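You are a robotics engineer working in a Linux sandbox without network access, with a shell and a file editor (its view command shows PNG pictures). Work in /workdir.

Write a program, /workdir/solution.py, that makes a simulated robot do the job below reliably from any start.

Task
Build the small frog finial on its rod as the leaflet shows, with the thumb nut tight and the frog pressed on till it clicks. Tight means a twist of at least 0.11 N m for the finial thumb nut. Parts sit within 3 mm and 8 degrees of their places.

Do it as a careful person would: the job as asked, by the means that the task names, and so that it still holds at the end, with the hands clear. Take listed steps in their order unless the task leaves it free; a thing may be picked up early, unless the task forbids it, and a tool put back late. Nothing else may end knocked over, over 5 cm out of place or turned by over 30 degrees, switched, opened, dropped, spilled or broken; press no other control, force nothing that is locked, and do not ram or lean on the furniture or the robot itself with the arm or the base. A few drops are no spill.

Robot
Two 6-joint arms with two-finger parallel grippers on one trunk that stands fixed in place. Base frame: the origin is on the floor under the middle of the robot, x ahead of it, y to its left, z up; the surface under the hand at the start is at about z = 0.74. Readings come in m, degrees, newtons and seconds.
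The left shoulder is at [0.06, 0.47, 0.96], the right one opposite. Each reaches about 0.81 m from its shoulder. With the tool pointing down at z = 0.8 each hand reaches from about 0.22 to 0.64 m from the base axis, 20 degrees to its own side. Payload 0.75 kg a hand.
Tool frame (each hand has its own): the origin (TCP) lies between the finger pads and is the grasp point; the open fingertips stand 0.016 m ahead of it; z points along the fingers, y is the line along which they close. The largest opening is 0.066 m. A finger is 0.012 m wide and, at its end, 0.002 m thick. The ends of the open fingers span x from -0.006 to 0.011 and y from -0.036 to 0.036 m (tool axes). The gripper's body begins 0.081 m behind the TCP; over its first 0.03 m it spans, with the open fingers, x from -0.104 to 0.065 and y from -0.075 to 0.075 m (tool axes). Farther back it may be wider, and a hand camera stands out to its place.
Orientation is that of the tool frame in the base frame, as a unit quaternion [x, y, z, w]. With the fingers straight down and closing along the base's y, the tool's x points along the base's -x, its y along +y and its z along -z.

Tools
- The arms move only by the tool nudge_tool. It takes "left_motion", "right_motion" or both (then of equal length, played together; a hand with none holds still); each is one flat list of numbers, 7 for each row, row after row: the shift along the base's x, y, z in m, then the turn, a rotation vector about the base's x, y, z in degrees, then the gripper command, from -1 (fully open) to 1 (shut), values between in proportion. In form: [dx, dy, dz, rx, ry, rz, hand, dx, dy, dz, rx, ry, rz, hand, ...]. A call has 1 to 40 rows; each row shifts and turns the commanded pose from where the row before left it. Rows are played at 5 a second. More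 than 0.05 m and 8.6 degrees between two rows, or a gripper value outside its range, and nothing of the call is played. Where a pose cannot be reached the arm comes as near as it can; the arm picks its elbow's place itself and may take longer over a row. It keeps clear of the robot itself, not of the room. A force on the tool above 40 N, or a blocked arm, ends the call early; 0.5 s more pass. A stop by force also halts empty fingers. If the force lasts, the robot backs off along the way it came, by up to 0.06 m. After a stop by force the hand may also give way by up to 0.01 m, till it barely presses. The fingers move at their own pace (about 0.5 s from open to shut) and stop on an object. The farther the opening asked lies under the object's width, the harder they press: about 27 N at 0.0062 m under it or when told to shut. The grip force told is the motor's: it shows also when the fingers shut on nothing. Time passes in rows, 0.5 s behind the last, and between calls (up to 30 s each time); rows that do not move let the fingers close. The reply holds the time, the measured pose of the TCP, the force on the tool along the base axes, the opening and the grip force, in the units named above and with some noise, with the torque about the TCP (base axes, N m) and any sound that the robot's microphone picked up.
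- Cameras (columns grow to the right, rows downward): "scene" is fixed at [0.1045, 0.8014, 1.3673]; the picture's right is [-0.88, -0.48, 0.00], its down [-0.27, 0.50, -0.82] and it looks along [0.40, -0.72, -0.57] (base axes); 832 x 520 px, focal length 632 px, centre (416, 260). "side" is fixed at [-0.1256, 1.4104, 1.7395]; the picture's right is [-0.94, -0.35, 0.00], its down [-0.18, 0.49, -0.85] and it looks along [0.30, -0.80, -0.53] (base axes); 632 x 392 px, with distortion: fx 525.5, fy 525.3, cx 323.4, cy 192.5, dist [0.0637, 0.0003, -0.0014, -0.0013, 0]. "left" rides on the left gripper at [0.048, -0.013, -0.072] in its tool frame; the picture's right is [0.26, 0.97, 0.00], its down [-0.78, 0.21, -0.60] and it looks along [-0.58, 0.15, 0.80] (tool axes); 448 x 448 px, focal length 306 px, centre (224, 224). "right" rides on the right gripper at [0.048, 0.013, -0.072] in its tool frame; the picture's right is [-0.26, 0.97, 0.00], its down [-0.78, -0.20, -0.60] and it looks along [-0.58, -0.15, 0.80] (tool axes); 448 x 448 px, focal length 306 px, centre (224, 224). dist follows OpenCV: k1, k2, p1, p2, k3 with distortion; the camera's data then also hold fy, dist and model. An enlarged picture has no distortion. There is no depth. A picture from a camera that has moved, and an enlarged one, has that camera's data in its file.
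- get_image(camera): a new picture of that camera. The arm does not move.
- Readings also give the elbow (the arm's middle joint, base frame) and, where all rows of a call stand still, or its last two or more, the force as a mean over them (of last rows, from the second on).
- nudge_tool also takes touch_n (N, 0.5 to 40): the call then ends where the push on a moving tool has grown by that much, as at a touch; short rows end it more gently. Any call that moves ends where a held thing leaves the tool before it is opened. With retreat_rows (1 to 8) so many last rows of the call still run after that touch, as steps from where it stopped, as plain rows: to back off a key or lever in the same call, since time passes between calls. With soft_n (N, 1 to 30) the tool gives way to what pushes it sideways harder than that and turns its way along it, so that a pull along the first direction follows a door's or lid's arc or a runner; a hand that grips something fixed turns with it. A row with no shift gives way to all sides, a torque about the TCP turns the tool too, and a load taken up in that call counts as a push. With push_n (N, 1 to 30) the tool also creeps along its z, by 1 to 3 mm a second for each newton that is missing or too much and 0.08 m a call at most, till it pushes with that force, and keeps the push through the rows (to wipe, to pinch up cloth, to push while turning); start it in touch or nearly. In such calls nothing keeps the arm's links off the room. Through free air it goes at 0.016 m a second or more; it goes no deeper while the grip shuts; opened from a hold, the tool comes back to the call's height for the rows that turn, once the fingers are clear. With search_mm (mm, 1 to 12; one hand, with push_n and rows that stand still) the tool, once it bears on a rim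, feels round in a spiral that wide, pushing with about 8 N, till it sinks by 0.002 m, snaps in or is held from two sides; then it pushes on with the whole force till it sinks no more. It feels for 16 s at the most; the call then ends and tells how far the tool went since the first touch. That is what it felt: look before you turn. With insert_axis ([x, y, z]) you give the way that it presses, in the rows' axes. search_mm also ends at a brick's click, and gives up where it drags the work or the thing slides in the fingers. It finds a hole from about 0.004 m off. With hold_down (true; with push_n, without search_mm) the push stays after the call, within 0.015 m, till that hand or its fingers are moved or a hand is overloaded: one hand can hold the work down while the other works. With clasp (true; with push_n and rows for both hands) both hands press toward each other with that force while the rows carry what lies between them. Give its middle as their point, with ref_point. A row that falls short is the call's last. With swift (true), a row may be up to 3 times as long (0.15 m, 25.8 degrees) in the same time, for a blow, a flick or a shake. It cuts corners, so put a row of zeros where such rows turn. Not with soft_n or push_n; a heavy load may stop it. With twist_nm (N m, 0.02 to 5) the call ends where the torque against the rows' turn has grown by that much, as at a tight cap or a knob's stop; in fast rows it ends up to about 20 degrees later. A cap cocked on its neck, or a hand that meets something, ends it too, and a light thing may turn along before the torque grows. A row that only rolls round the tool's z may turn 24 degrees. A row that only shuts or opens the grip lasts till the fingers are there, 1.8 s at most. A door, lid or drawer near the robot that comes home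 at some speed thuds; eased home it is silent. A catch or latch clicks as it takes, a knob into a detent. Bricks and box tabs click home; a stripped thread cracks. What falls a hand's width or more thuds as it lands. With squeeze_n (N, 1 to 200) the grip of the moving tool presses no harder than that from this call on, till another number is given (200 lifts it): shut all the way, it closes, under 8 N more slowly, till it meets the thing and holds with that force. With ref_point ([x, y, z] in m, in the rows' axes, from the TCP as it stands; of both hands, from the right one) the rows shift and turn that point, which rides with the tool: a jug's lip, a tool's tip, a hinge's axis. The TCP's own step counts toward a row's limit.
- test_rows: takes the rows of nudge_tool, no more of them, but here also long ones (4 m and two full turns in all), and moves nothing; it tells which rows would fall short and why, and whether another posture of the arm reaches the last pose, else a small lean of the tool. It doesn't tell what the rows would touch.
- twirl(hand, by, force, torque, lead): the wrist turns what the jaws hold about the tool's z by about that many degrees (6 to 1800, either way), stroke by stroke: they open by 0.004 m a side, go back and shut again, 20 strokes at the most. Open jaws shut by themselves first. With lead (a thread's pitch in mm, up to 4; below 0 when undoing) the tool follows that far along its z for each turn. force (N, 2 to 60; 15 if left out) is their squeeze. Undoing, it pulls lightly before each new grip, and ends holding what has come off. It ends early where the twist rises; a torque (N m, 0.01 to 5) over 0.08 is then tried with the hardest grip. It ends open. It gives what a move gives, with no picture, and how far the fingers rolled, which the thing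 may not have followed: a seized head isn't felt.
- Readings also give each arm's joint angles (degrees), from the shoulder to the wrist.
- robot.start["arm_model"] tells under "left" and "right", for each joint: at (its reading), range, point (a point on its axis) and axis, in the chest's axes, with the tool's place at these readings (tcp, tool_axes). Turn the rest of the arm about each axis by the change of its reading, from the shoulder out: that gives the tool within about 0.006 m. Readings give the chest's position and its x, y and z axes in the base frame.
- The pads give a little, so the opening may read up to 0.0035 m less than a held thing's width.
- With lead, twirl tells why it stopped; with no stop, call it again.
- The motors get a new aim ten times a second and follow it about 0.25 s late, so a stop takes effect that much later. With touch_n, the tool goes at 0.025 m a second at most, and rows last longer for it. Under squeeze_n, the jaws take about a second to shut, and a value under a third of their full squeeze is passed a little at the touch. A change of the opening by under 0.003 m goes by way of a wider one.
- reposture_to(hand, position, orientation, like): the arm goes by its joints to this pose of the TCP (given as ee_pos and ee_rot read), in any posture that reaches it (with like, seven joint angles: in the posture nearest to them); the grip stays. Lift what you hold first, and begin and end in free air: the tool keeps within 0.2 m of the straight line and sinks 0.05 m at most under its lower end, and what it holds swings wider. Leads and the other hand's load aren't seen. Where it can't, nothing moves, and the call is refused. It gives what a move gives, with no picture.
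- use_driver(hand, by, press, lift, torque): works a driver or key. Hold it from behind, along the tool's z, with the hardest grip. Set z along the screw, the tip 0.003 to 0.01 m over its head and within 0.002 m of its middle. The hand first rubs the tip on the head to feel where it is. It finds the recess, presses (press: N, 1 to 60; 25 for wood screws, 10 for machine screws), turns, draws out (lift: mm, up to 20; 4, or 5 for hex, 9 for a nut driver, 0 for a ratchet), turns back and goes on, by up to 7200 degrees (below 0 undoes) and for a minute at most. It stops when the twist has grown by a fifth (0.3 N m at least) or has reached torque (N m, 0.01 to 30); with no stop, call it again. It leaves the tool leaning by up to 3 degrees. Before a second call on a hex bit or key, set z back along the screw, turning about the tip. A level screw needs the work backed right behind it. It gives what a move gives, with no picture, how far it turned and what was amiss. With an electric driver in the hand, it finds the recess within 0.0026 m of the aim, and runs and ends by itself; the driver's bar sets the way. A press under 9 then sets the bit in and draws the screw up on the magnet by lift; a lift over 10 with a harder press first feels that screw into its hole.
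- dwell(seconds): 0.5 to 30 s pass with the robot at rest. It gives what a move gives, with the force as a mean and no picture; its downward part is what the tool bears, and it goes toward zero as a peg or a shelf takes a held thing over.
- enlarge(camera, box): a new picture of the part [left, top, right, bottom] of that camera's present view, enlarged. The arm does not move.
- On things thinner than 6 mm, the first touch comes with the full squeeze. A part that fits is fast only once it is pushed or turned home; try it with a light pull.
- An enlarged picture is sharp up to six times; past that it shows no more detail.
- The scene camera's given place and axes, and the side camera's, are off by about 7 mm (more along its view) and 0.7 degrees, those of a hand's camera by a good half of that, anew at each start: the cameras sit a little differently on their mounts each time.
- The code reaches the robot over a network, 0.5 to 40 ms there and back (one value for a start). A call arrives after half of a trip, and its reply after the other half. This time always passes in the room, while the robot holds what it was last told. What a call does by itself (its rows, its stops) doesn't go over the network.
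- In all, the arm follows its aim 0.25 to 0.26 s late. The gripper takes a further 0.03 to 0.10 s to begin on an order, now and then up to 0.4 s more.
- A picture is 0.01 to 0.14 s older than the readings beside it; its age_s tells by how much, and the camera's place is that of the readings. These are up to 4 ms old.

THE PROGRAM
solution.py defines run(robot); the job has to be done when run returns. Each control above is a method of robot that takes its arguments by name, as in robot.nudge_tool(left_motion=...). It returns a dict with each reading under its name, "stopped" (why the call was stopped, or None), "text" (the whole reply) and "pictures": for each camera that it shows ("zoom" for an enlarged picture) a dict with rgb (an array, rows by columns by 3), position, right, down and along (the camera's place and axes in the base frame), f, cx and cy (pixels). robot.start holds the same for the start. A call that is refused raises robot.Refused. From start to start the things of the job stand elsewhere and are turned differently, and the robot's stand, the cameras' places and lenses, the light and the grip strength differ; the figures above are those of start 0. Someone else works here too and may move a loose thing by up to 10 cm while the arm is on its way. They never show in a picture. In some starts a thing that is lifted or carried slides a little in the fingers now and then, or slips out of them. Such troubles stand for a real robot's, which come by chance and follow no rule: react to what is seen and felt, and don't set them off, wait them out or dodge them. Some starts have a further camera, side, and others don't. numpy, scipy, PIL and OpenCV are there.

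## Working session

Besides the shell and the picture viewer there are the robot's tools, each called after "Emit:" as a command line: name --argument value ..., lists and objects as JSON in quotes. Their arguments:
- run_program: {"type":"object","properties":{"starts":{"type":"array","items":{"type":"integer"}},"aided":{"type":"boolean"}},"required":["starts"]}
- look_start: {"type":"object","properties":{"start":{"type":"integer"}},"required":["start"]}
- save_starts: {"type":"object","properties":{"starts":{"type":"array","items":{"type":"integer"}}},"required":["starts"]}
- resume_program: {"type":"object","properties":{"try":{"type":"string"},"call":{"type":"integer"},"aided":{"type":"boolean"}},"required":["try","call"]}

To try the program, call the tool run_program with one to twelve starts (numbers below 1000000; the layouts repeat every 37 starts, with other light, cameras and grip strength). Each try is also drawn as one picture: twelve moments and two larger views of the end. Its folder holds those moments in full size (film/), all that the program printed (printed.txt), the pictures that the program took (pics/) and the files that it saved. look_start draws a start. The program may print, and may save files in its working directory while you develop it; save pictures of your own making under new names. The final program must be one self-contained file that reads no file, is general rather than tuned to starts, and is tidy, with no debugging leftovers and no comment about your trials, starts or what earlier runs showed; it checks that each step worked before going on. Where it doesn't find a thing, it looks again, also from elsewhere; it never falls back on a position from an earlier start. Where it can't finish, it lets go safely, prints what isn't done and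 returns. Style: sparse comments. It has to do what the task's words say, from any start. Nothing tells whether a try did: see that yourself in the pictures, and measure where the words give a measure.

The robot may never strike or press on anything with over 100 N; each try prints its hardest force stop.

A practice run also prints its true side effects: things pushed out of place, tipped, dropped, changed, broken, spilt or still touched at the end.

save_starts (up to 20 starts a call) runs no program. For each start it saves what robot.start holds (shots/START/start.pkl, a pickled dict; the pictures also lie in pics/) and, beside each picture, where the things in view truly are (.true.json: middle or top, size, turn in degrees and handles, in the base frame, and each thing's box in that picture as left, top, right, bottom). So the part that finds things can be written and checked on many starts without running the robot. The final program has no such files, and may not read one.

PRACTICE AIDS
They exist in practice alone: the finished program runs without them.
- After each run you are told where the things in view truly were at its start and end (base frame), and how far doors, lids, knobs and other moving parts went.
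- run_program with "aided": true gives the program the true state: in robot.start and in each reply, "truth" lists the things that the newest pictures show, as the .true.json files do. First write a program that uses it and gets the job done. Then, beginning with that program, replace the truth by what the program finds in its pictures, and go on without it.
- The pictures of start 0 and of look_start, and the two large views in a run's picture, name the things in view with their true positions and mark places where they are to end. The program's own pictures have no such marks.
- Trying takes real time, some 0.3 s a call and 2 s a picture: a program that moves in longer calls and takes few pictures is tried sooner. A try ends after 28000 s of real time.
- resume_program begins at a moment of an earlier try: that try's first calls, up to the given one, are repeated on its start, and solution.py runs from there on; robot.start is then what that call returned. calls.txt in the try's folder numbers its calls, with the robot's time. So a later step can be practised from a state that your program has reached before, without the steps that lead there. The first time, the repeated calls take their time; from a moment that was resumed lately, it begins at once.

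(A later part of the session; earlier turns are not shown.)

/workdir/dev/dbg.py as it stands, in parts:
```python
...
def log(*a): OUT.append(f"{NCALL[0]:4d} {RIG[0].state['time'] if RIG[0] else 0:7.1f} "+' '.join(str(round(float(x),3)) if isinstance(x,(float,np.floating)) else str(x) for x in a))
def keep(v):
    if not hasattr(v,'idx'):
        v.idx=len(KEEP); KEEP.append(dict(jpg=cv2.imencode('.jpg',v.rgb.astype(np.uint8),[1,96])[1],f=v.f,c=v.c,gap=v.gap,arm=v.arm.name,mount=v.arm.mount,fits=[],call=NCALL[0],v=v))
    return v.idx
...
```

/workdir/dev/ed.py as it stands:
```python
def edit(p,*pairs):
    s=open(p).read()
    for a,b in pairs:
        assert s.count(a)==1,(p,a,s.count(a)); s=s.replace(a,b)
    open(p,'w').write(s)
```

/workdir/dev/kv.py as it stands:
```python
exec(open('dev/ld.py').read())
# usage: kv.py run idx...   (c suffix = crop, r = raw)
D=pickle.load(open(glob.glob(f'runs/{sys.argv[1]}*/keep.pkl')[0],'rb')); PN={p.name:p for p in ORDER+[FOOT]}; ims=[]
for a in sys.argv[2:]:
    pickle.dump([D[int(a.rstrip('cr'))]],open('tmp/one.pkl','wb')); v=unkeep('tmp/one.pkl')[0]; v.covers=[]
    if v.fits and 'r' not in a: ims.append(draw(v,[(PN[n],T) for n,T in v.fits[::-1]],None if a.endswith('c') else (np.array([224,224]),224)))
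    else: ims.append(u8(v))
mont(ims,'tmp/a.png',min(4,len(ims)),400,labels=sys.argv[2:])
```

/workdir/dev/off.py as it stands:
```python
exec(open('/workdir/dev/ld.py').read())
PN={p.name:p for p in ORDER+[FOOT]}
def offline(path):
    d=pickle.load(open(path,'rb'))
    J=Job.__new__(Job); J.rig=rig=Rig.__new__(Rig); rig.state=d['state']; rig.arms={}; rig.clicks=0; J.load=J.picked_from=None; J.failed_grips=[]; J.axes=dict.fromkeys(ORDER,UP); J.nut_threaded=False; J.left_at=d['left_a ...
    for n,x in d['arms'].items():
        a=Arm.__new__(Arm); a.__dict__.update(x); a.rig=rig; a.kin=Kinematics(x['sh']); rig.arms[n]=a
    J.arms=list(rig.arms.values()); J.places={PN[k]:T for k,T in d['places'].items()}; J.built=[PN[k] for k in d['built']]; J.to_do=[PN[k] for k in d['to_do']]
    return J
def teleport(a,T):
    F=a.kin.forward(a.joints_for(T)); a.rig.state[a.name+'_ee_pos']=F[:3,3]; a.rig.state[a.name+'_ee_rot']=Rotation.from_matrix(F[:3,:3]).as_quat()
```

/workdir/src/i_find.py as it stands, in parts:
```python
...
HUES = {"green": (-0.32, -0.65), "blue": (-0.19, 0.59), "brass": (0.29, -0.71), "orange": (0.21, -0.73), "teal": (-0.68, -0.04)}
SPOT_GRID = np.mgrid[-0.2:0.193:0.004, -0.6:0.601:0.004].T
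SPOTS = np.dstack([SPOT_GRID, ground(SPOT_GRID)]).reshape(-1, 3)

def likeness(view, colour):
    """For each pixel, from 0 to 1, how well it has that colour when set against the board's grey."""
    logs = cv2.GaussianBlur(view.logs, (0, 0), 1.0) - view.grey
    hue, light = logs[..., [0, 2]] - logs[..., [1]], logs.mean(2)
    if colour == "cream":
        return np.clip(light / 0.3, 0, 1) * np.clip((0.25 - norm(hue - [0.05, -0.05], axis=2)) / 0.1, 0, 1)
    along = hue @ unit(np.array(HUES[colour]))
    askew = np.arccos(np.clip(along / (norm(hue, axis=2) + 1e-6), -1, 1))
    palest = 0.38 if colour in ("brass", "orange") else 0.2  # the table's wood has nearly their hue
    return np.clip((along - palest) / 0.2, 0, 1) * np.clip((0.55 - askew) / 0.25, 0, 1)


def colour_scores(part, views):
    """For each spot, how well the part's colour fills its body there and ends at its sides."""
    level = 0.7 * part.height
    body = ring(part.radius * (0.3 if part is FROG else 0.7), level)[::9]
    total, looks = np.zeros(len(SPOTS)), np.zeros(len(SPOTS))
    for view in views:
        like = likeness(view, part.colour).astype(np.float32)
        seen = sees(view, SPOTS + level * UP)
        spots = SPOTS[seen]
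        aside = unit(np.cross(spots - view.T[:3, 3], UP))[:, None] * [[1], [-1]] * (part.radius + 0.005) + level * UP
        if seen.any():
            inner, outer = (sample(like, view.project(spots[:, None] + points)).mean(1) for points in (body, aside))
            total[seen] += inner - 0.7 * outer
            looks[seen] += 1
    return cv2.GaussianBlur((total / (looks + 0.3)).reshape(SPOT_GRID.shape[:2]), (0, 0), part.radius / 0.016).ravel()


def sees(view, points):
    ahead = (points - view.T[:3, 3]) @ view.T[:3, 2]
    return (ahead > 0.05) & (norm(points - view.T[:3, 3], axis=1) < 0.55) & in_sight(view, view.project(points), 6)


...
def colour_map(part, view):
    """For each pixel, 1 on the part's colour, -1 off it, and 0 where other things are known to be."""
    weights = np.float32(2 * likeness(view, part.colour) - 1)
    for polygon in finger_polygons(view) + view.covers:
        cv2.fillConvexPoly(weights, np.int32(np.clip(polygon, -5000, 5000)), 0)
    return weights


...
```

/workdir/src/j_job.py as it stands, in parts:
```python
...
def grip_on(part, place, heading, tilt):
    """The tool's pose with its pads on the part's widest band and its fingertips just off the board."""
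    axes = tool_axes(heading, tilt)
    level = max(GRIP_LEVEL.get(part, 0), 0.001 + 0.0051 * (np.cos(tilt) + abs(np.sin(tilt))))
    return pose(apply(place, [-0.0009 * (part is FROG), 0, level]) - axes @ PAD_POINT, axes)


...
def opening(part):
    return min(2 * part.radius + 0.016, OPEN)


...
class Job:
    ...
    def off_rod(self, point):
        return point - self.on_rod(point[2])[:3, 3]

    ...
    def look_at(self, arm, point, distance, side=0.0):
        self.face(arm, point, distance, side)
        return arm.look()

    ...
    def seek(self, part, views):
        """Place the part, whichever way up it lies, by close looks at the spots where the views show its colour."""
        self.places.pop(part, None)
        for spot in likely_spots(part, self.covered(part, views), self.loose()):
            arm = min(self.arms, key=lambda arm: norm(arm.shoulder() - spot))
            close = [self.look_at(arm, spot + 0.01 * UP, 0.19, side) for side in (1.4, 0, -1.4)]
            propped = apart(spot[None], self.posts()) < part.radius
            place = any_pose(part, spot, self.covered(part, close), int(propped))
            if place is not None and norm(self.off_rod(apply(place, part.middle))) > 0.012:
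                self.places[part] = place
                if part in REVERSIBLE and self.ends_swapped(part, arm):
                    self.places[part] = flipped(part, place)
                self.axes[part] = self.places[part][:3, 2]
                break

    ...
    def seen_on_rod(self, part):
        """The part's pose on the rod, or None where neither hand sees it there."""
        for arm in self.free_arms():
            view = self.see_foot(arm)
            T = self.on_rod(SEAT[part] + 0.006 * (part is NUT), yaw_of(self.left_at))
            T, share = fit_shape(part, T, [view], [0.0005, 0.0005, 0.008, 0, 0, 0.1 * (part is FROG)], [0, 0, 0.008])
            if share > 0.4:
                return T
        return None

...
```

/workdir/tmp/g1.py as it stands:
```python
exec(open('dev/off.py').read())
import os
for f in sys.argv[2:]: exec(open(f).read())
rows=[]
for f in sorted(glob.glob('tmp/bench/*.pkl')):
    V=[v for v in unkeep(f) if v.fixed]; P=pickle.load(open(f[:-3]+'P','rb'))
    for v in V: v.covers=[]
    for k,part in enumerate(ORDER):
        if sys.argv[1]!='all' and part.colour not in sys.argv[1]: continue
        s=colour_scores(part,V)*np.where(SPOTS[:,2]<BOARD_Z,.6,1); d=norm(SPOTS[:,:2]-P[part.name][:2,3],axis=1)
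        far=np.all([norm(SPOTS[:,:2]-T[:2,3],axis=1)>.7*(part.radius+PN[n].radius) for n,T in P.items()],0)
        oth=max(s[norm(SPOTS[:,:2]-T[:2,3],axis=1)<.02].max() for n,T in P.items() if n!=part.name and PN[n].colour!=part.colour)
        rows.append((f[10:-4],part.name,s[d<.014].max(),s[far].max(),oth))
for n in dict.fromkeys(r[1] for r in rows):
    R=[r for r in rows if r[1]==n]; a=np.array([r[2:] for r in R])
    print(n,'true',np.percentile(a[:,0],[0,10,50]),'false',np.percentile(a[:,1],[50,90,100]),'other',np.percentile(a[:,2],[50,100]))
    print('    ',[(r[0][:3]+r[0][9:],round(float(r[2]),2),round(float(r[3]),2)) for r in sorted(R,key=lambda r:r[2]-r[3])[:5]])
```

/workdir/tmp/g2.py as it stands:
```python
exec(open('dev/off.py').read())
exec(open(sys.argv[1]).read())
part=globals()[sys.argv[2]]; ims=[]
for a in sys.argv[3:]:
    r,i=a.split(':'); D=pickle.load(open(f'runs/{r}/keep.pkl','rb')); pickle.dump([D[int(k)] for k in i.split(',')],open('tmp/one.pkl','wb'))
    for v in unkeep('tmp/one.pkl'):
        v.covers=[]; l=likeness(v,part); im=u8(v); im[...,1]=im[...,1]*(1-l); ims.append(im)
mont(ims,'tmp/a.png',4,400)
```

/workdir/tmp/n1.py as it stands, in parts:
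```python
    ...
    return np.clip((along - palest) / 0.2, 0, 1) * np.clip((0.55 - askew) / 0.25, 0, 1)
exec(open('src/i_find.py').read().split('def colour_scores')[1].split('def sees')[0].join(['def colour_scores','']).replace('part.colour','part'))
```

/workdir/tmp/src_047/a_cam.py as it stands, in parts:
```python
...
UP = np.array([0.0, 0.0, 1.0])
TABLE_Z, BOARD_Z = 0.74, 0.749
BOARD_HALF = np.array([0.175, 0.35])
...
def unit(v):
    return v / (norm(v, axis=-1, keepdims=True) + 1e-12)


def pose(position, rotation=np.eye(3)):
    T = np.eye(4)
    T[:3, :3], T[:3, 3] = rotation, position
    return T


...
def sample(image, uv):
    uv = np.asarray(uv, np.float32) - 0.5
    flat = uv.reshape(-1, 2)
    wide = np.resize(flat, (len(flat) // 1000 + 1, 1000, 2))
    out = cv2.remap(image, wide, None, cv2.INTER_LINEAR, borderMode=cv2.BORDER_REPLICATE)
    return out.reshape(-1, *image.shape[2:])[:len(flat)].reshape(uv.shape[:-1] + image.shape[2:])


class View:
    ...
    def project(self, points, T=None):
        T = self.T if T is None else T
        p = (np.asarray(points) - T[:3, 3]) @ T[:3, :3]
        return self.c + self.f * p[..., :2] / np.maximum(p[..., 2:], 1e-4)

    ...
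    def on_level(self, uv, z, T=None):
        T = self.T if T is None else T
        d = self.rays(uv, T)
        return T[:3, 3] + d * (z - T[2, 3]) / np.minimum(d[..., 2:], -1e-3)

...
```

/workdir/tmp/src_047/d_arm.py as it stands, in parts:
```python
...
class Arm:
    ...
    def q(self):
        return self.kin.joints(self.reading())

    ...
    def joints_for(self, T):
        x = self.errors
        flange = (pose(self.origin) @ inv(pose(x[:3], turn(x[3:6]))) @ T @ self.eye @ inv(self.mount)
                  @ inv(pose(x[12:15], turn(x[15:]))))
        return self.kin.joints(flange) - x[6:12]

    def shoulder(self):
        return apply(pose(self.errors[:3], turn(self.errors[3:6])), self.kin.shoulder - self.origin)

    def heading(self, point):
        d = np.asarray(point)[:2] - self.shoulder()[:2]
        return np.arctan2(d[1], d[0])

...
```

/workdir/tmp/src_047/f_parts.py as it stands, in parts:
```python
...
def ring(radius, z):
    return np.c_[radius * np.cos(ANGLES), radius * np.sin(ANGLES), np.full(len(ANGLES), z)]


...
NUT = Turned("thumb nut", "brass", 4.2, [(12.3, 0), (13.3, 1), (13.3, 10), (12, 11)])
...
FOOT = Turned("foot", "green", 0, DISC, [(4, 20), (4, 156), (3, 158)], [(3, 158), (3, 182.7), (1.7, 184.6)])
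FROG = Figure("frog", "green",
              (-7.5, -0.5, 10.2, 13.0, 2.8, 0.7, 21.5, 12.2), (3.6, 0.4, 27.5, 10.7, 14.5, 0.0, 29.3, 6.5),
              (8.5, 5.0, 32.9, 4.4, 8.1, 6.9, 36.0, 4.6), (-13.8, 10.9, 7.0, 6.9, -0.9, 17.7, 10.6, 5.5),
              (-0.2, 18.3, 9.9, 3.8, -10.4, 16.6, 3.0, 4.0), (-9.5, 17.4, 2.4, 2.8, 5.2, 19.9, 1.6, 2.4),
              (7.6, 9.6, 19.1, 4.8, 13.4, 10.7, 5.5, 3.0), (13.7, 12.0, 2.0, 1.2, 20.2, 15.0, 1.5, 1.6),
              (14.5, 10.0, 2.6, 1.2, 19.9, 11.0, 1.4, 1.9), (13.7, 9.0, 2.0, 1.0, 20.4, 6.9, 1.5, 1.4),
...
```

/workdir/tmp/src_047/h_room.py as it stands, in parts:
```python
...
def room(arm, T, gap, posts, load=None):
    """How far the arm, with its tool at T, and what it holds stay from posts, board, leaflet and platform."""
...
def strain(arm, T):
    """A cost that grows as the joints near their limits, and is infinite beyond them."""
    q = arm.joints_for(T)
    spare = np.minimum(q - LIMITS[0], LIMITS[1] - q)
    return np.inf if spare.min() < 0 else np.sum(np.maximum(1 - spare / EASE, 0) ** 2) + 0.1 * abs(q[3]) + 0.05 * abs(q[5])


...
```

View /workdir/tmp/a.png

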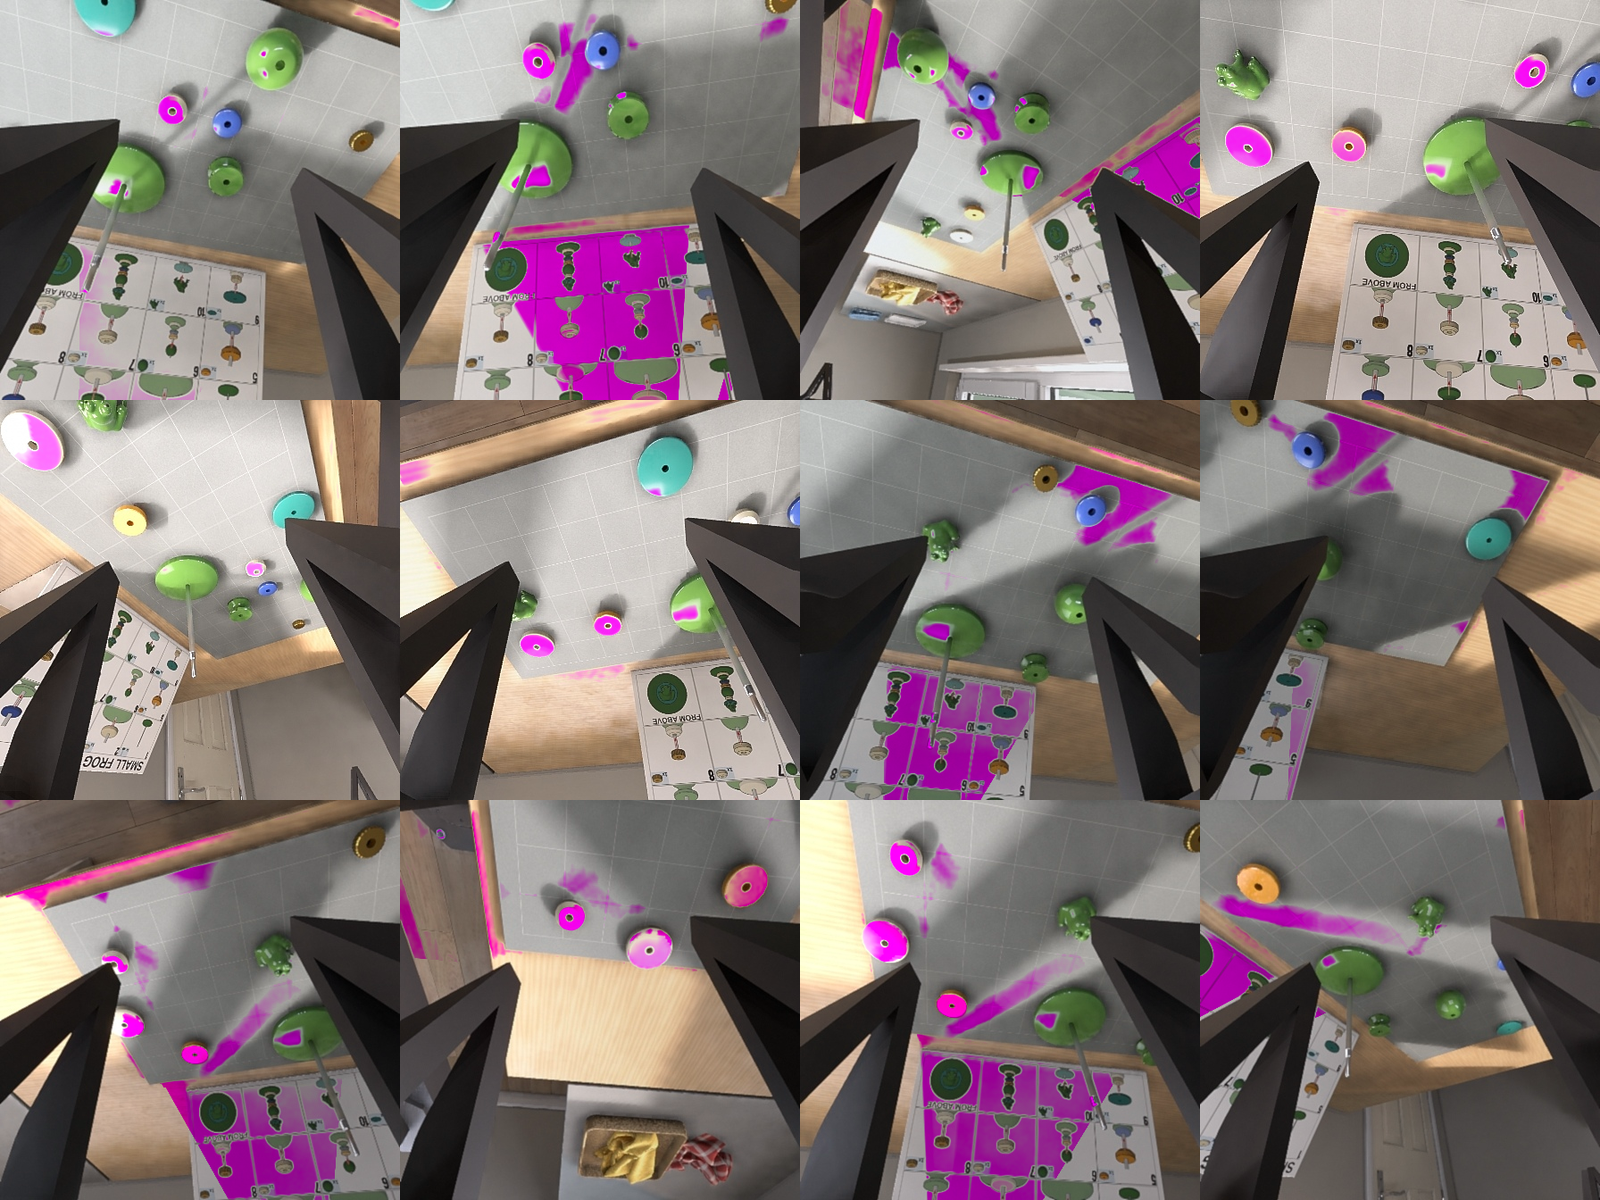

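```bash
cd /workdir && python3 - <<'E'
exec(open('dev/ed.py').read())
edit('src/i_find.py',
('''def likeness(view, colour):
    """For each pixel, from 0 to 1, how well it has that colour when set against the board's grey."""
    logs = cv2.GaussianBlur(view.logs, (0, 0), 1.0) - view.grey
    hue, light = logs[..., [0, 2]] - logs[..., [1]], logs.mean(2)
    if colour == "cream":
        return np.clip(light / 0.3, 0, 1) * np.clip((0.25 - norm(hue - [0.05, -0.05], axis=2)) / 0.1, 0, 1)
    along = hue @ unit(np.array(HUES[colour]))
    askew = np.arccos(np.clip(along / (norm(hue, axis=2) + 1e-6), -1, 1))
    palest = 0.38 if colour in ("brass", "orange") else 0.2  # the table's wood has nearly their hue
    return np.clip((along - palest) / 0.2, 0, 1) * np.clip((0.55 - askew) / 0.25, 0, 1)


def colour_scores(part, views):
    """For each spot, how well the part's colour fills its body there and ends at its sides."""
    level = 0.7 * part.height
    body = ring(part.radius * (0.3 if part is FROG else 0.7), level)[::9]
    total, looks = np.zeros(len(SPOTS)), np.zeros(len(SPOTS))
    for view in views:
        like = likeness(view, part.colour).astype(np.float32)
''','''def disc(radius):
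    return cv2.getStructuringElement(cv2.MORPH_ELLIPSE, (2 * int(radius) + 1,) * 2)


def floor_plan(view):
    """For each pixel, where its ray meets the board's level."""
    return np.clip(view.on_level(np.mgrid[:view.size[0], :view.size[1]].T + 0.5, BOARD_Z)[..., :2], -1, 1)


def sunlight(view, light, radius):
    """For each pixel, the light on the board there: what is left when bright things up to that radius are taken off."""
    plan = np.where(sees(view, SPOTS) & (SPOTS[:, 2] == BOARD_Z), sample(light, view.project(SPOTS)), 0)
    plan = cv2.medianBlur(plan.reshape(SPOT_GRID.shape[:2]).astype(np.float32), 3)
    plan = np.maximum(cv2.morphologyEx(plan, cv2.MORPH_OPEN, disc(radius / 0.004 + 2)), 0)
    return sample(plan, (floor_plan(view) - SPOT_GRID[0, 0]) / 0.004 + 0.5)


def likeness(view, part):
    """For each pixel, from 0 to 1, how well it has the part's colour when set against the board's grey."""
    logs = cv2.GaussianBlur(view.logs, (0, 0), 1.0) - view.grey
    hue, light = logs[..., [0, 2]] - logs[..., [1]], logs.mean(2)
    if part.colour == "cream":
        light = light - sunlight(view, light, part.radius)
        return np.clip(light / 0.15 - 0.5, 0, 1) * np.clip((0.25 - norm(hue - [0.05, -0.05], axis=2)) / 0.1, 0, 1)
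    along, palest = hue @ unit(np.array(HUES[part.colour])), 0.2
    askew = np.arccos(np.clip(along / (norm(hue, axis=2) + 1e-6), -1, 1))
    if part.colour in ("brass", "orange"):  # the table's wood has nearly their hue
        palest = np.where(np.all(np.abs(floor_plan(view)) < BOARD_HALF - 0.005, 2), 0.15, 0.38)
    return np.clip((along - palest) / 0.2, 0, 1) * np.clip((0.55 - askew) / 0.25, 0, 1)


def bores(view):
    """For each pixel, from 0 to 1, whether a small dark spot lies near."""
    dark = cv2.morphologyEx(np.ascontiguousarray(view.soft[..., 0]), cv2.MORPH_BLACKHAT, disc(10))
    return cv2.dilate(np.clip(dark / 0.4 - 1, 0, 1), disc(3))


def colour_scores(part, views):
    """For each spot, how well the part's colour fills its body there, ends at its sides and has a bore in it."""
    level = 0.7 * part.height
    body = ring(part.radius * (0.3 if part is FROG else 0.7), level)[::9]
    total, looks = np.zeros(len(SPOTS)), np.zeros(len(SPOTS))
    for view in views:
        like = likeness(view, part).astype(np.float32)
'''),
('''            total[seen] += inner - 0.7 * outer
''','''            bore = sample(bores(view), view.project(spots + part.height * UP)) if part.colour != "green" else 0
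            total[seen] += inner * (1 + bore) - 0.7 * outer
'''),
('''likeness(view, part.colour) - 1''','''likeness(view, part) - 1'''))
E
touch tmp/none.py; (time python3 tmp/g1.py cream,orange,brass tmp/none.py) 2>&1 | head -12;  python3 tmp/g2.py tmp/none.py COLLAR 048_start46:0,4,5,10,11,6 048_start60:0,1,6,8,10,11; grep -n -A22 "seek neck" runs/048_start44/log.txt | grep -E "any_pose|seek" | head -8 | cut -c1-200; grep -n -A22 "seek plinth" runs/048_start46/log.txt | grep -E "any_pose|seek" | head -8 | cut -c1-200; grep -E "seen_on_rod neck|rise_on" runs/048_start60/log.txt | cut -c1-150
```

```text
plinth disc true [0.65 0.79 0.91] false [0.29 0.44 0.66] other [0.2  0.53]
     [('04846', 0.65, 0.66), ('044166', 0.79, 0.46), ('04860', 0.86, 0.51), ('0348', 0.86, 0.5), ('04862', 0.7, 0.26)]
flared cup true [0.39 0.73 1.16] false [0.25 0.31 0.41] other [0.52 0.71]
     [('04480', 0.4, 0.34), ('04860', 0.39, 0.22), ('04846', 0.43, 0.2), ('04623', 0.67, 0.3), ('03410', 0.84, 0.41)]
neck collar true [0.78 0.97 1.12] false [0.29 0.44 0.73] other [0.32 0.8 ]
     [('04846', 0.78, 0.73), ('04624', 0.79, 0.58), ('03413', 0.84, 0.33), ('04860', 1.1, 0.58), ('0348', 1.03, 0.47)]
thumb nut true [0.32 1.21 1.54] false [0.41 0.52 0.59] other [1.08 1.21]
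     [('03719', 0.32, 0.42), ('03712', 0.81, 0.33), ('03412', 0.81, 0.32), ('04626', 1.17, 0.59), ('04623', 1.25, 0.5)]

real	2m19.818s
user	2m19.581s
sys	0m0.776s
230: 244   660.3 seek neck collar 
233- 248   690.0    any_pose neck collar 0 [ 24. -36. 749.] [91, 92, 93] None [(0.82, 0), (0.48, 159), (0.48, 158), (0.46, 158)]
237- 252   721.5    any_pose neck collar 0 [-184. -560.  740.] [94, 95, 96] None [(0.1, 107), (0.09, 116), (0.09, 68), (0.09, 65)]
240- 256   753.5    any_pose neck collar 0 [-160.   16.  749.] [97, 98, 99] None [(0.17, 99), (0.16, 99), (0.16, 87), (0.16, 82)]
242- 260   781.1    any_pose neck collar 0 [-20. -24. 749.] [100, 101, 102] None [(0.0, 180), (0.0, 160), (0.0, 150), (0.0, 150)]
244- 264   808.1    any_pose neck collar 0 [-96.  16. 749.] [103, 104, 105] None [(0.1, 81), (0.1, 78), (0.09, 108), (0.09, 96)]
262: 287   888.5 seek neck collar 
264- 291   919.9    any_pose neck collar 0 [ 24. -36. 749.] [121, 122, 123] None [(0.87, 0), (0.48, 158), (0.48, 158), (0.48, 158)]
110: 114   634.8 seek plinth disc 
112- 117   655.7    any_pose plinth disc 0 [-68. 184. 749.] [84, 85, 86] None [(0.09, 154), (0.09, 0), (0.08, 154), (0.07, 31)]
114- 121   686.5    any_pose plinth disc 0 [-108.  264.  749.] [87, 88, 89] None [(0.1, 80), (0.1, 80), (0.1, 0), (0.09, 109)]
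116- 125   705.4    any_pose plinth disc 1 [ 84. -40. 749.] [90, 91, 92] None [(0.5, 156), (0.44, 25), (0.41, 156), (0.41, 156)]
118- 128   725.1    any_pose plinth disc 1 [-32.   0. 749.] [93, 94, 95] None [(0.12, 132), (0.1, 144), (0.1, 130), (0.1, 52)]
120- 132   755.3    any_pose plinth disc 0 [-60. 228. 749.] [96, 97, 98] None [(0.12, 113), (0.11, 67), (0.07, 110), (0.07, 110)]
160: 158   858.3 seek plinth disc 
162- 161   881.6    any_pose plinth disc 0 [-116.  312.  749.] [116, 117, 118] None [(0.09, 0), (0.08, 180), (0.08, 113), (0.08, 89)]
 141   724.5 rise_on_rod plinth disc
 142   726.8   -> rise_on_rod 0.0005
 165   767.5 rise_on_rod waisted spool
 166   769.8   -> rise_on_rod -0.0012
 260  1049.0 rise_on_rod bead ring
 261  1051.9   -> rise_on_rod -0.0004
 298  1132.4 rise_on_rod flared cup
 299  1134.7   -> rise_on_rod -0.0006
 321  1176.3 rise_on_rod finial ball
 322  1178.4   -> rise_on_rod -0.0007
 322  1178.4 rise_on_rod neck collar
 322  1178.4 seen_on_rod neck collar
 323  1179.7    fit seen_on_rod neck collar [148] 0.38 [0.1 0.2 2.6] [-0.  0. -0.] gap 66.1
 325  1189.5    fit seen_on_rod neck collar [149] 0.27 [-0.1  0.1  3.8] [ 0. -0.  0.] gap 66.1
 325  1189.5 TROUBLE in rise_on_rod the neck collar is not seen on the rod
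 345  1257.6 seen_on_rod neck collar
 346  1274.0    fit seen_on_rod neck collar [162] 0.28 [-0.1  0.1  8. ] [-0. -0. -0.] gap 66.1
 348  1283.6    fit seen_on_rod neck collar [163] 0.39 [-0.1 -0.1  2.2] [-0. -0. -0.] gap 66.1
 368  1441.7 rise_on_rod neck collar
 368  1441.7 seen_on_rod neck collar
 369  1442.8    fit seen_on_rod neck collar [180] 0.27 [ 0.1  0.2 -0.6] [-0.  0.  0.] gap 66.1
 371  1452.5    fit seen_on_rod neck collar [181] 0.28 [-0.   0.   3.2] [0. 0. 0.] gap 66.1
 371  1452.5 TROUBLE in rise_on_rod the neck collar is not seen on the rod
 390  1508.1 seen_on_rod neck collar
 391  1522.5    fit seen_on_rod neck collar [194] 0.23 [-0.1  0.1  4.1] [ 0.  0. -0.] gap 66.1
 393  1532.1    fit seen_on_rod neck collar [195] 0.37 [-0.1  0.   2.2] [-0. -0.  0.] gap 66.1
 414  1687.9 rise_on_rod neck collar
 414  1687.9 seen_on_rod neck collar
 415  1689.0    fit seen_on_rod neck collar [212] 0.4 [-0.1 -0.3  3.1] [0. 0. 0.] gap 66.1
 417  1698.7    fit seen_on_rod neck collar [213] 0.3 [-0.1  0.1  3.1] [ 0. -0.  0.] gap 66.1
 417  1698.7 TROUBLE in rise_on_rod the neck collar is not seen on the rod
 437  1766.1 seen_on_rod neck collar
 438  1777.4    fit seen_on_rod neck collar [226] 0.27 [ 0.1 -0.1  3.7] [-0.  0.  0.] gap 66.1
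 440  1786.9    fit seen_on_rod neck collar [227] 0.38 [-0.1 -0.2  2.3] [ 0. -0.  0.] gap 66.1
 460  1934.3 rise_on_rod neck collar
 460  1934.3 seen_on_rod neck collar
 461  1935.5    fit seen_on_rod neck collar [244] 0.41 [-0.   0.   2.6] [-0.  0. -0.] gap 66.1
 461  1935.5   -> rise_on_rod 0.0026
```

View /workdir/tmp/a.png

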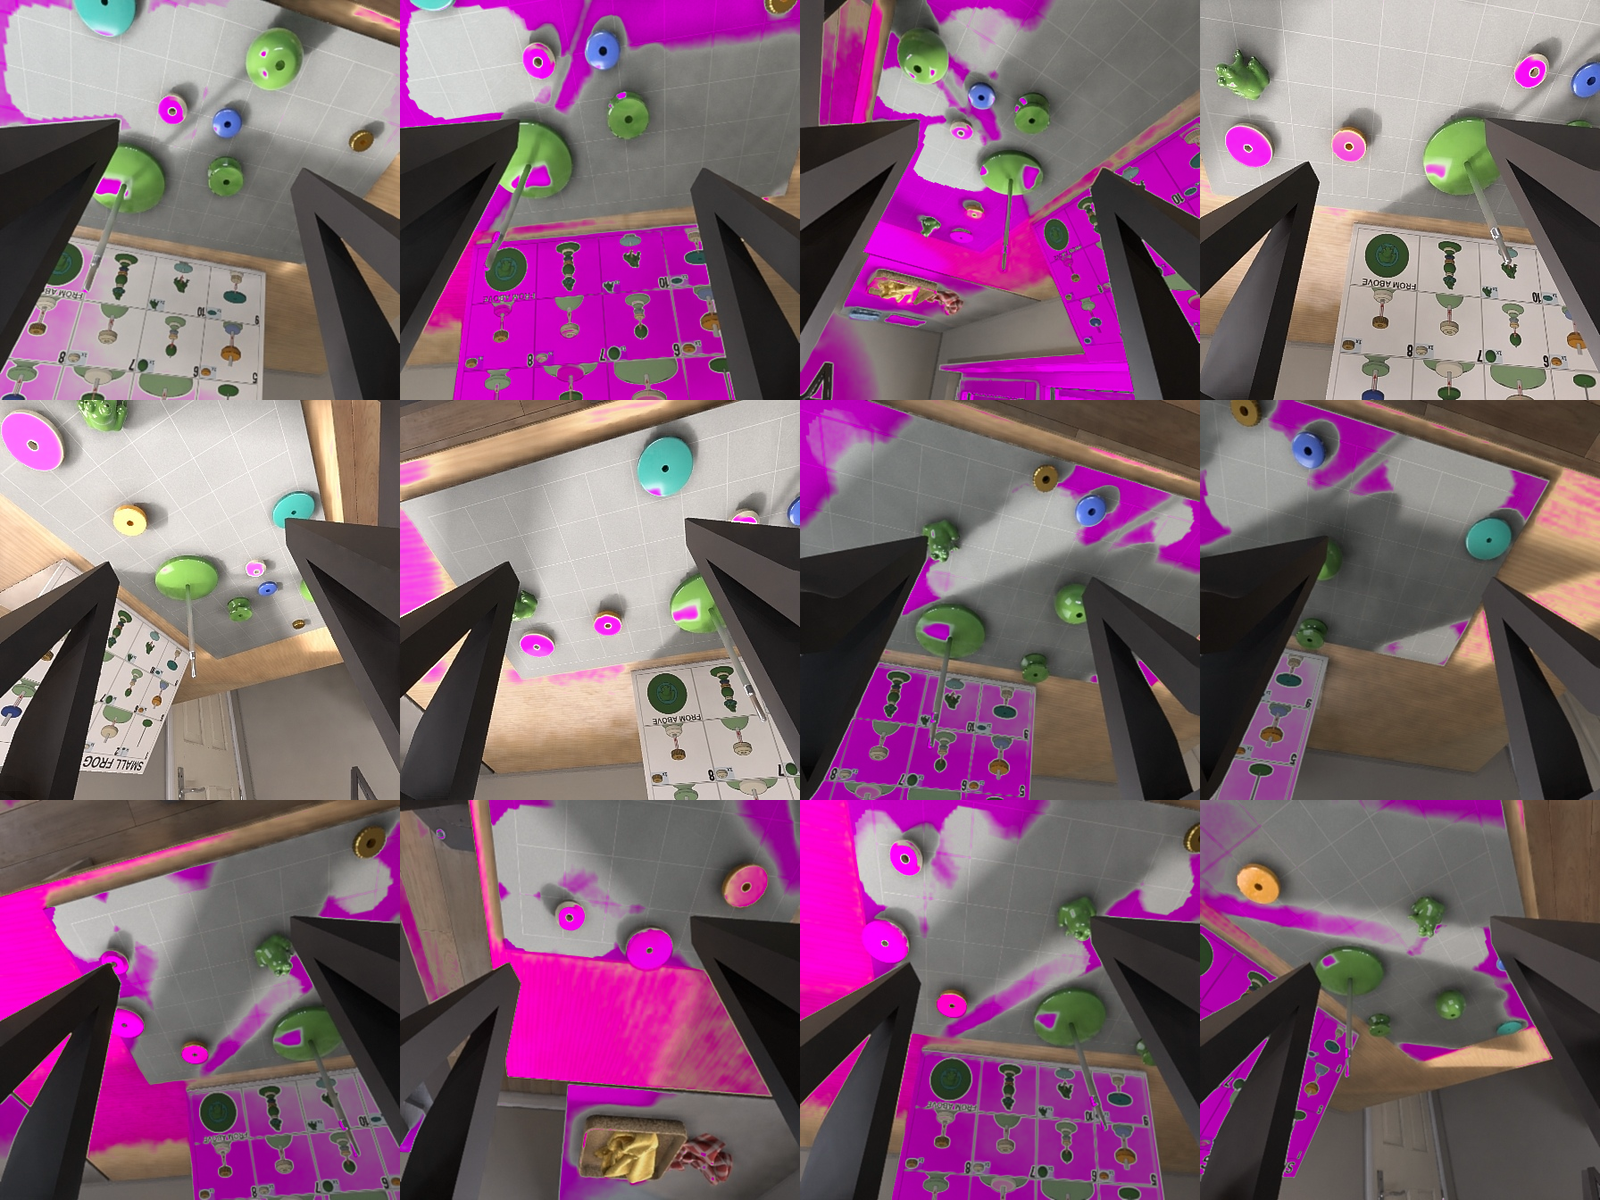

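```bash
cd /workdir && python3 - <<'E'
exec(open('dev/ed.py').read())
edit('src/i_find.py',
('''    plan = np.where(sees(view, SPOTS) & (SPOTS[:, 2] == BOARD_Z), sample(light, view.project(SPOTS)), 0)
''','''    plan = np.where(sees(view, SPOTS), sample(light, view.project(SPOTS)), 1)
'''),
('''the light on the board there''','''the light on the ground there'''))
E
python3 - <<'E'
import glob,re,collections,numpy as np
T=collections.defaultdict(list);F=collections.defaultdict(list)
for f in glob.glob('/workdir/runs/03[3-9]*/log.txt')+glob.glob('/workdir/runs/04*/log.txt'):
    L=open(f).read().split('\n'); ctx=None
    for i,l in enumerate(L):
        if re.search(r'\d let_go',l): ctx='T'
        if re.search(r'\d recover',l): ctx='F'
        if re.search(r'\d mount ',l): ctx='F'
        m=re.search(r'fit (?:seen_on_rod|rise_on_rod) (.*) \[(\d+)\] ([\d.]+) \[(.*?)\]',l)
        if m: (T if ctx=='T' else F)[m[1]].append((float(m[3]),f.split('/')[3],int(m[2]),round(float(m[4].split()[2]),1)))
for k in T: print(k,len(T[k]),np.percentile([t[0] for t in T[k]],[5,50]),sorted(T[k])[:3],'\n    F',len(F[k]),sorted(F[k])[::-1][:5])
E
python3 tmp/g2.py tmp/none.py COLLAR 048_start44:91,92,93,121 048_start46:90,91,92,93; cp tmp/a.png tmp/b.png; python3 dev/kv.py 048_start44 91r 92r 93r 121r; python3 -c "
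import cv2,numpy as np
cv2.imwrite('tmp/a.png',np.vstack([cv2.imread('tmp/a.png'),cv2.imread('tmp/b.png')]))"
```

```text
plinth disc 55 [0.71 0.79] [(0.62, '044_start166', 18, -5.2), (0.7, '038_start50', 85, 0.4), (0.71, '034_start13', 18, 0.7)] 
    F 62 [(0.31, '048_start46', 132, -11.0), (0.3, '045_start117', 259, -7.9), (0.29, '048_start46', 164, -10.9), (0.29, '048_start46', 100, -10.7), (0.29, '048_start46', 83, -10.4)]
waisted spool 54 [0.69  0.775] [(0.67, '037_start16', 31, -0.9), (0.67, '038_start39', 126, -0.9), (0.69, '033_start6', 45, -1.3)] 
    F 10 [(0.36, '048_start58', 63, -12.6), (0.29, '048_start62', 60, -11.9), (0.29, '048_start40', 37, -11.4), (0.27, '048_start38', 37, -9.5), (0.25, '048_start40', 38, -12.2)]
bead ring 54 [0.6965 0.76  ] [(0.64, '044_start166', 55, -5.6), (0.69, '033_start6', 51, -0.7), (0.69, '048_start61', 50, -0.1)] 
    F 2 [(0.34, '048_start60', 112, -5.4), (0.26, '048_start60', 113, -8.1)]
flared cup 54 [0.7295 0.785 ] [(0.61, '038_start50', 155, -5.3), (0.62, '044_start166', 79, -4.4), (0.71, '033_start6', 60, -1.3)] 
    F 4 [(0.36, '038_start51', 123, -10.3), (0.33, '048_start38', 79, -9.8), (0.33, '038_start51', 122, -0.5), (0.19, '048_start38', 78, -7.2)]
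finial ball 54 [0.5865 0.72  ] [(0.47, '038_start41', 160, -0.0), (0.54, '037_start5', 66, -0.6), (0.58, '034_start5', 58, -1.7)] 
    F 2 [(0.27, '037_start5', 52, -5.6), (0.22, '037_start5', 53, -7.1)]
neck collar 52 [0.6555 0.77  ] [(0.62, '034_start15', 51, 0.1), (0.63, '044_start122', 48, -1.1), (0.65, '046_start21', 81, -0.9)] 
    F 21 [(0.41, '048_start60', 244, 2.6), (0.4, '048_start60', 212, 3.1), (0.39, '048_start60', 163, 2.2), (0.38, '048_start60', 227, 2.3), (0.38, '048_start60', 148, 2.6)]
thumb nut 125 [0.682 0.76 ] [(0.57, '034_start15', 59, 1.3), (0.57, '045_start129', 444, -10.2), (0.6, '037_start16', 79, 1.0)] 
    F 39 [(0.86, '034_start15', 96, -6.2), (0.82, '038_start44', 505, -6.3), (0.82, '038_start44', 504, -6.2), (0.82, '038_start44', 459, -6.5), (0.82, '038_start44', 369, -6.5)]
lily pad 42 [0.6805 0.785 ] [(0.67, '034_start5', 101, -0.3), (0.67, '037_start5', 111, -0.4), (0.68, '033_start6', 126, -1.2)] 
    F 0 []
frog 39 [0.575 0.72 ] [(0.51, '038_start41', 253, -0.0), (0.53, '037_start5', 120, 0.7), (0.58, '044_start166', 150, 0.7)] 
    F 18 [(0.2, '048_start57', 196, -8.0), (0.19, '048_start40', 176, 8.8), (0.15, '048_start40', 175, -5.8), (0.13, '034_start5', 149, 5.3), (0.13, '034_start5', 148, -8.3)]
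```

View /workdir/tmp/a.png

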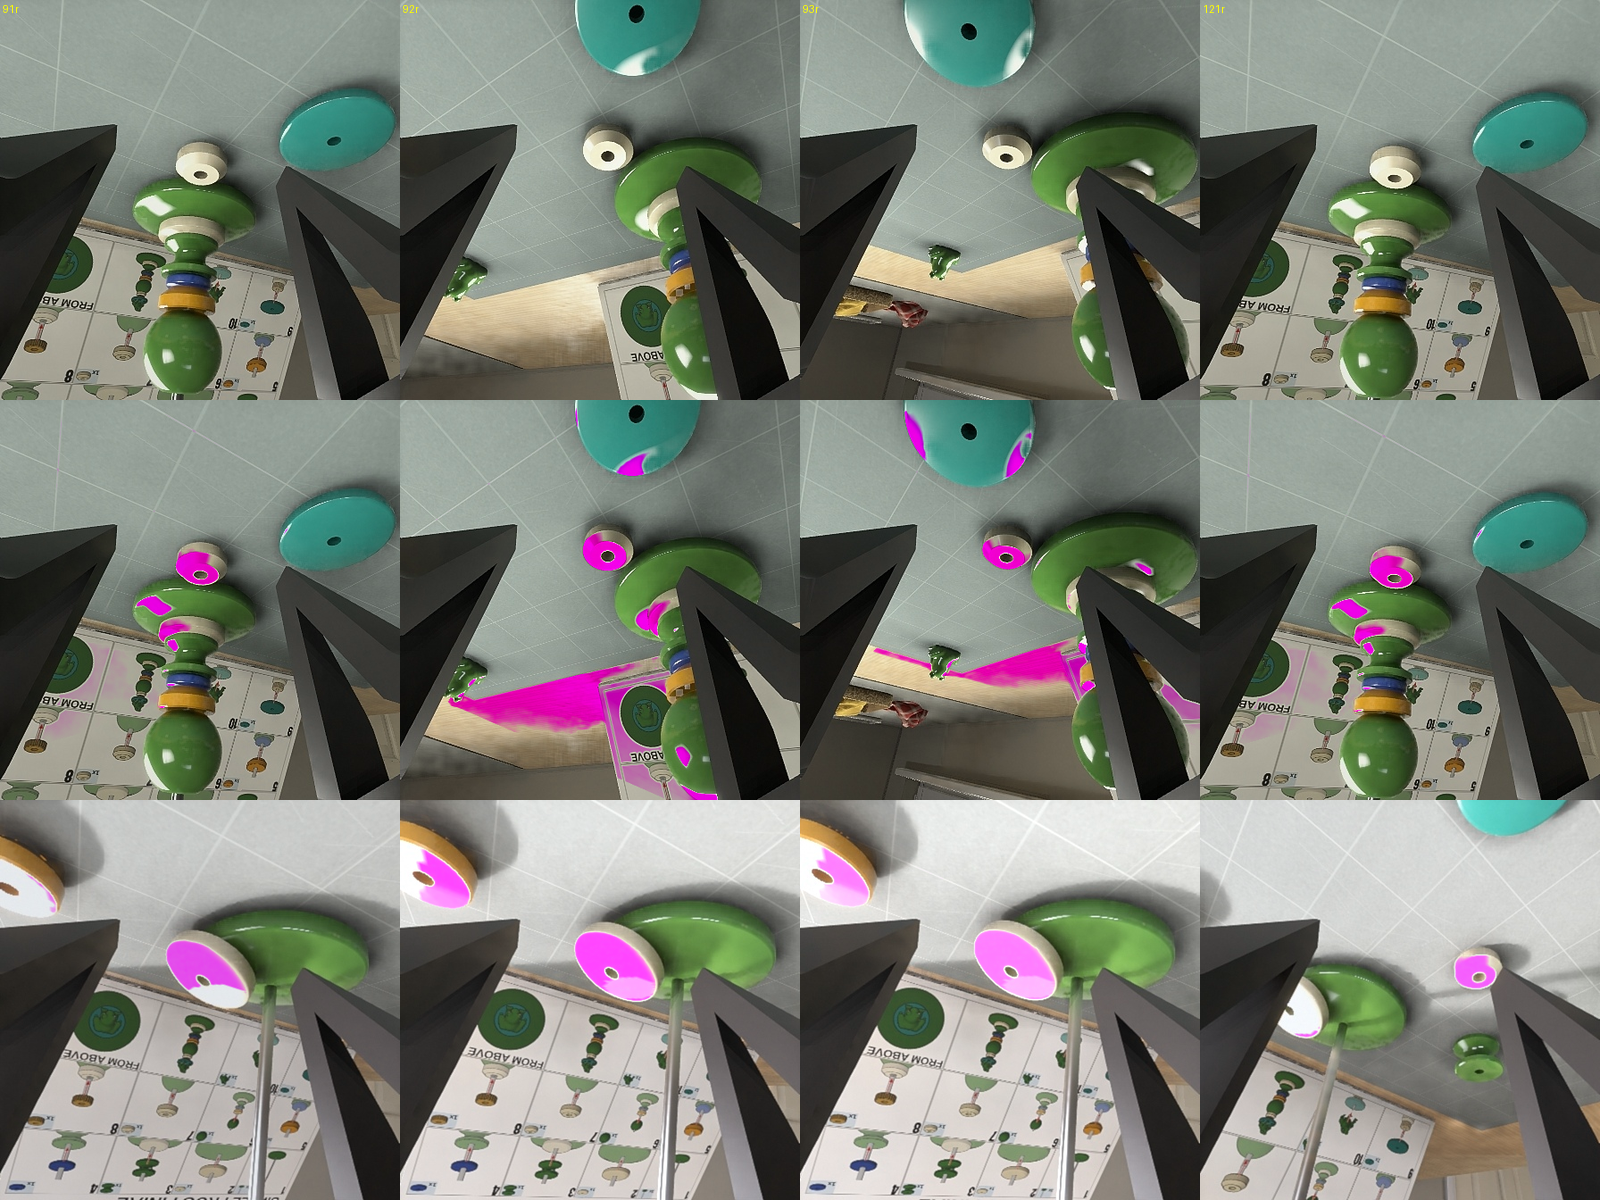

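```bash
cd /workdir && python3 - <<'E'
exec(open('dev/ed.py').read())
edit('src/j_job.py',
('''            close = [self.look_at(arm, spot + 0.01 * UP, 0.19, side) for side in (1.4, 0, -1.4)]
''','''            distance = 0.19 if norm(self.off_rod(spot)) > 0.11 else 0.27
            close = [self.look_at(arm, spot + 0.01 * UP, distance, side) for side in (1.4, 0, -1.4)]
'''),
('''            if share > 0.4:
                return T''','''            if share > (0.45 if part.colour == FOOT.colour else 0.52):
                return T'''))
E
cat > tmp/f4.py <<'E'
exec(open('dev/off.py').read())
J=offline('runs/048_start50/mount_nut.pkl')
P=J.places[NUT]=pose(J.places[FOOT][:3,3]+[.2518,-.0634,0]); print(P[:3,3],J.places[FROG][:3,3])
posts=J.posts(NUT)
for arm in J.arms:
    print(arm.name,arm.shoulder(),norm((arm.shoulder()-P[:3,3])[:2]))
    for tilt in np.radians(np.arange(35,70,5)):
        for dh in (0,-15,15,-30,30):
            T=grip_on(NUT,P,arm.heading(P[:3,3])+np.radians(dh),tilt); q=arm.joints_for(T)
            if q[2]>.3: print(round(np.degrees(tilt)),dh,np.degrees(q).round(),round(strain(arm,T),2),round(room(arm,T,opening(NUT),posts)*1e3,1),round(room(arm,T,opening(NUT),posts[:3])*1e3,1))
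D=pickle.load(open('runs/048_start44/keep.pkl','rb'))
for r,idx,pts in (('048_start44',91,[(225,168),(240,175),(215,185),(150,100)]),('048_start44',92,[(230,148),(250,155),(220,175),(150,100)]),('048_start46',91,[(285,180),(240,180),(200,60),(330,110)])):
    D=pickle.load(open(f'runs/{r}/keep.pkl','rb')); k=D[idx]; L=np.log(cv2.GaussianBlur(cv2.imdecode(k['jpg'],1).astype(np.float32),(0,0),1)+8)-k['grey']
    print([(L[y,x,[0,2]]-L[y,x,1],round(float(L[y,x].mean()),2)) for x,y in pts])
E
python3 tmp/f4.py
```

```text
[ 0.15 -0.07  0.75] [ 0.08 -0.06  0.75]
left [-0.41  0.34  0.96] 0.6893338488276303
35 0 [-36.  62.  50.  -2.  33.  -4.] 0.25 -5.0 32.3
35 -15 [-33.  63.  48. -19.  37.  25.] 0.47 0.0 32.3
35 15 [-39.  63.  47.  15.  37. -33.] 0.47 -5.0 32.3
35 -30 [-30.  68.  38. -28.  48.  45.] inf 0.0 32.3
35 30 [-42.  68.  37.  25.  48. -53.] inf -5.0 21.5
40 0 [-36.  60.  58.  -1.  23.  -4.] 0.11 -5.0 23.7
40 -15 [-32.  61.  55. -27.  28.  33.] 0.22 -2.2 23.7
40 15 [-39.  61.  55.  24.  29. -41.] 0.22 -5.0 23.7
40 -30 [-29.  65.  46. -37.  41.  54.] 0.77 0.0 23.7
40 30 [-43.  65.  46.  34.  41. -62.] 0.79 -5.0 13.8
45 0 [-36.  58.  64.  -1.  14.  -5.] inf -5.0 14.9
45 -15 [-32.  59.  61. -41.  21.  47.] 0.3 -2.4 14.9
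45 15 [-40.  59.  61.  38.  22. -55.] 0.29 -5.0 14.9
45 -30 [-29.  64.  52. -49.  36.  65.] 0.52 0.0 14.9
45 30 [-43.  64.  52.  45.  36. -73.] 0.53 -5.0 5.0
50 0 [-36.  57.  68.   1.   5.  -6.] inf -5.0 6.0
50 -15 [-32.  59.  66. -64.  17.  70.] 0.79 -5.0 6.0
50 15 [-40.  59.  65.  60.  17. -78.] 0.74 -5.0 6.0
50 -30 [-28.  63.  56. -62.  33.  78.] 0.47 0.0 6.0
50 30 [-44.  63.  56.  58.  33. -86.] 0.48 -5.9 -5.9
55 0 [ -36.   57.   72.  175.    4. -181.] inf -5.0 -2.9
55 -15 [-31.  58.  69. -94.  16. 100.] 0.95 -3.8 -2.9
55 15 [ -41.   59.   69.   90.   16. -107.] 0.9 -5.0 -2.9
55 -30 [-27.  63.  60. -76.  32.  92.] 0.5 -2.9 -2.9
55 30 [ -45.   63.   60.   72.   33. -100.] 0.51 -15.0 -15.0
60 0 [-36.  58.  75. 177.  12. 177.] inf -11.8 -11.8
60 -15 [ -31.   59.   72. -118.   19.  124.] 0.64 -11.8 -11.8
60 15 [ -41.   59.   72.  114.   20. -131.] 0.61 -11.8 -11.8
60 -30 [-26.  63.  62. -89.  34. 106.] 0.59 -11.8 -11.8
60 30 [ -46.   63.   62.   85.   34. -113.] 0.6 -23.5 -21.0
65 0 [-36.  59.  77. 178.  20. 177.] inf -20.6 -20.6
65 -15 [ -30.   60.   74. -133.   25.  139.] 0.45 -20.6 -20.6
65 15 [ -42.   60.   74.  128.   25. -146.] 0.45 -20.6 -20.6
65 -30 [ -26.   64.   64. -101.   36.  117.] 0.73 -20.6 -20.6
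65 30 [ -46.   64.   64.   97.   37. -124.] 0.74 -34.5 -25.4
right [-0.39 -0.6   0.96] 0.756511049377471
50 0 [44. 77. 26. -0. 24. -2.] inf 0.0 6.0
55 0 [44. 74. 37. -0. 12. -2.] inf -2.9 -2.9
55 -15 [ 49.  77.  29. -39.  23.  46.] inf -5.0 -2.9
55 15 [ 40.  77.  29.  38.  23. -49.] inf -2.9 -2.9
60 0 [44. 72. 43. -0.  2. -2.] inf -11.8 -11.8
60 -15 [ 49.  75.  37. -61.  17.  67.] inf -11.8 -11.8
60 15 [ 40.  75.  36.  60.  17. -70.] inf -11.8 -11.8
65 0 [  44.   72.   46. -180.    1. -182.] inf -20.6 -20.6
65 -15 [ 49.  75.  41. -87.  15.  94.] inf -20.6 -20.6
65 15 [ 39.  75.  41.  86.  15. -97.] inf -20.6 -20.6
[(array([ 0.1 , -0.14], dtype=float32), -0.0), (array([ 0.12, -0.11], dtype=float32), 0.03), (array([ 0.07, -0.06], dtype=float32), 0.38), (array([ 0., -0.], dtype=float32), 0.03)]
[(array([ 0.1 , -0.11], dtype=float32), -0.03), (array([ 0.1 , -0.18], dtype=float32), -0.37), (array([ 0.08, -0.08], dtype=float32), 0.43), (array([0., 0.], dtype=float32), 0.07)]
[(array([ 0.04, -0.21], dtype=float32), -0.51), (array([0.01, 0.02], dtype=float32), 0.18), (array([0.  , 0.01], dtype=float32), 0.06), (array([-0.03, -0.06], dtype=float32), -1.11)]
```

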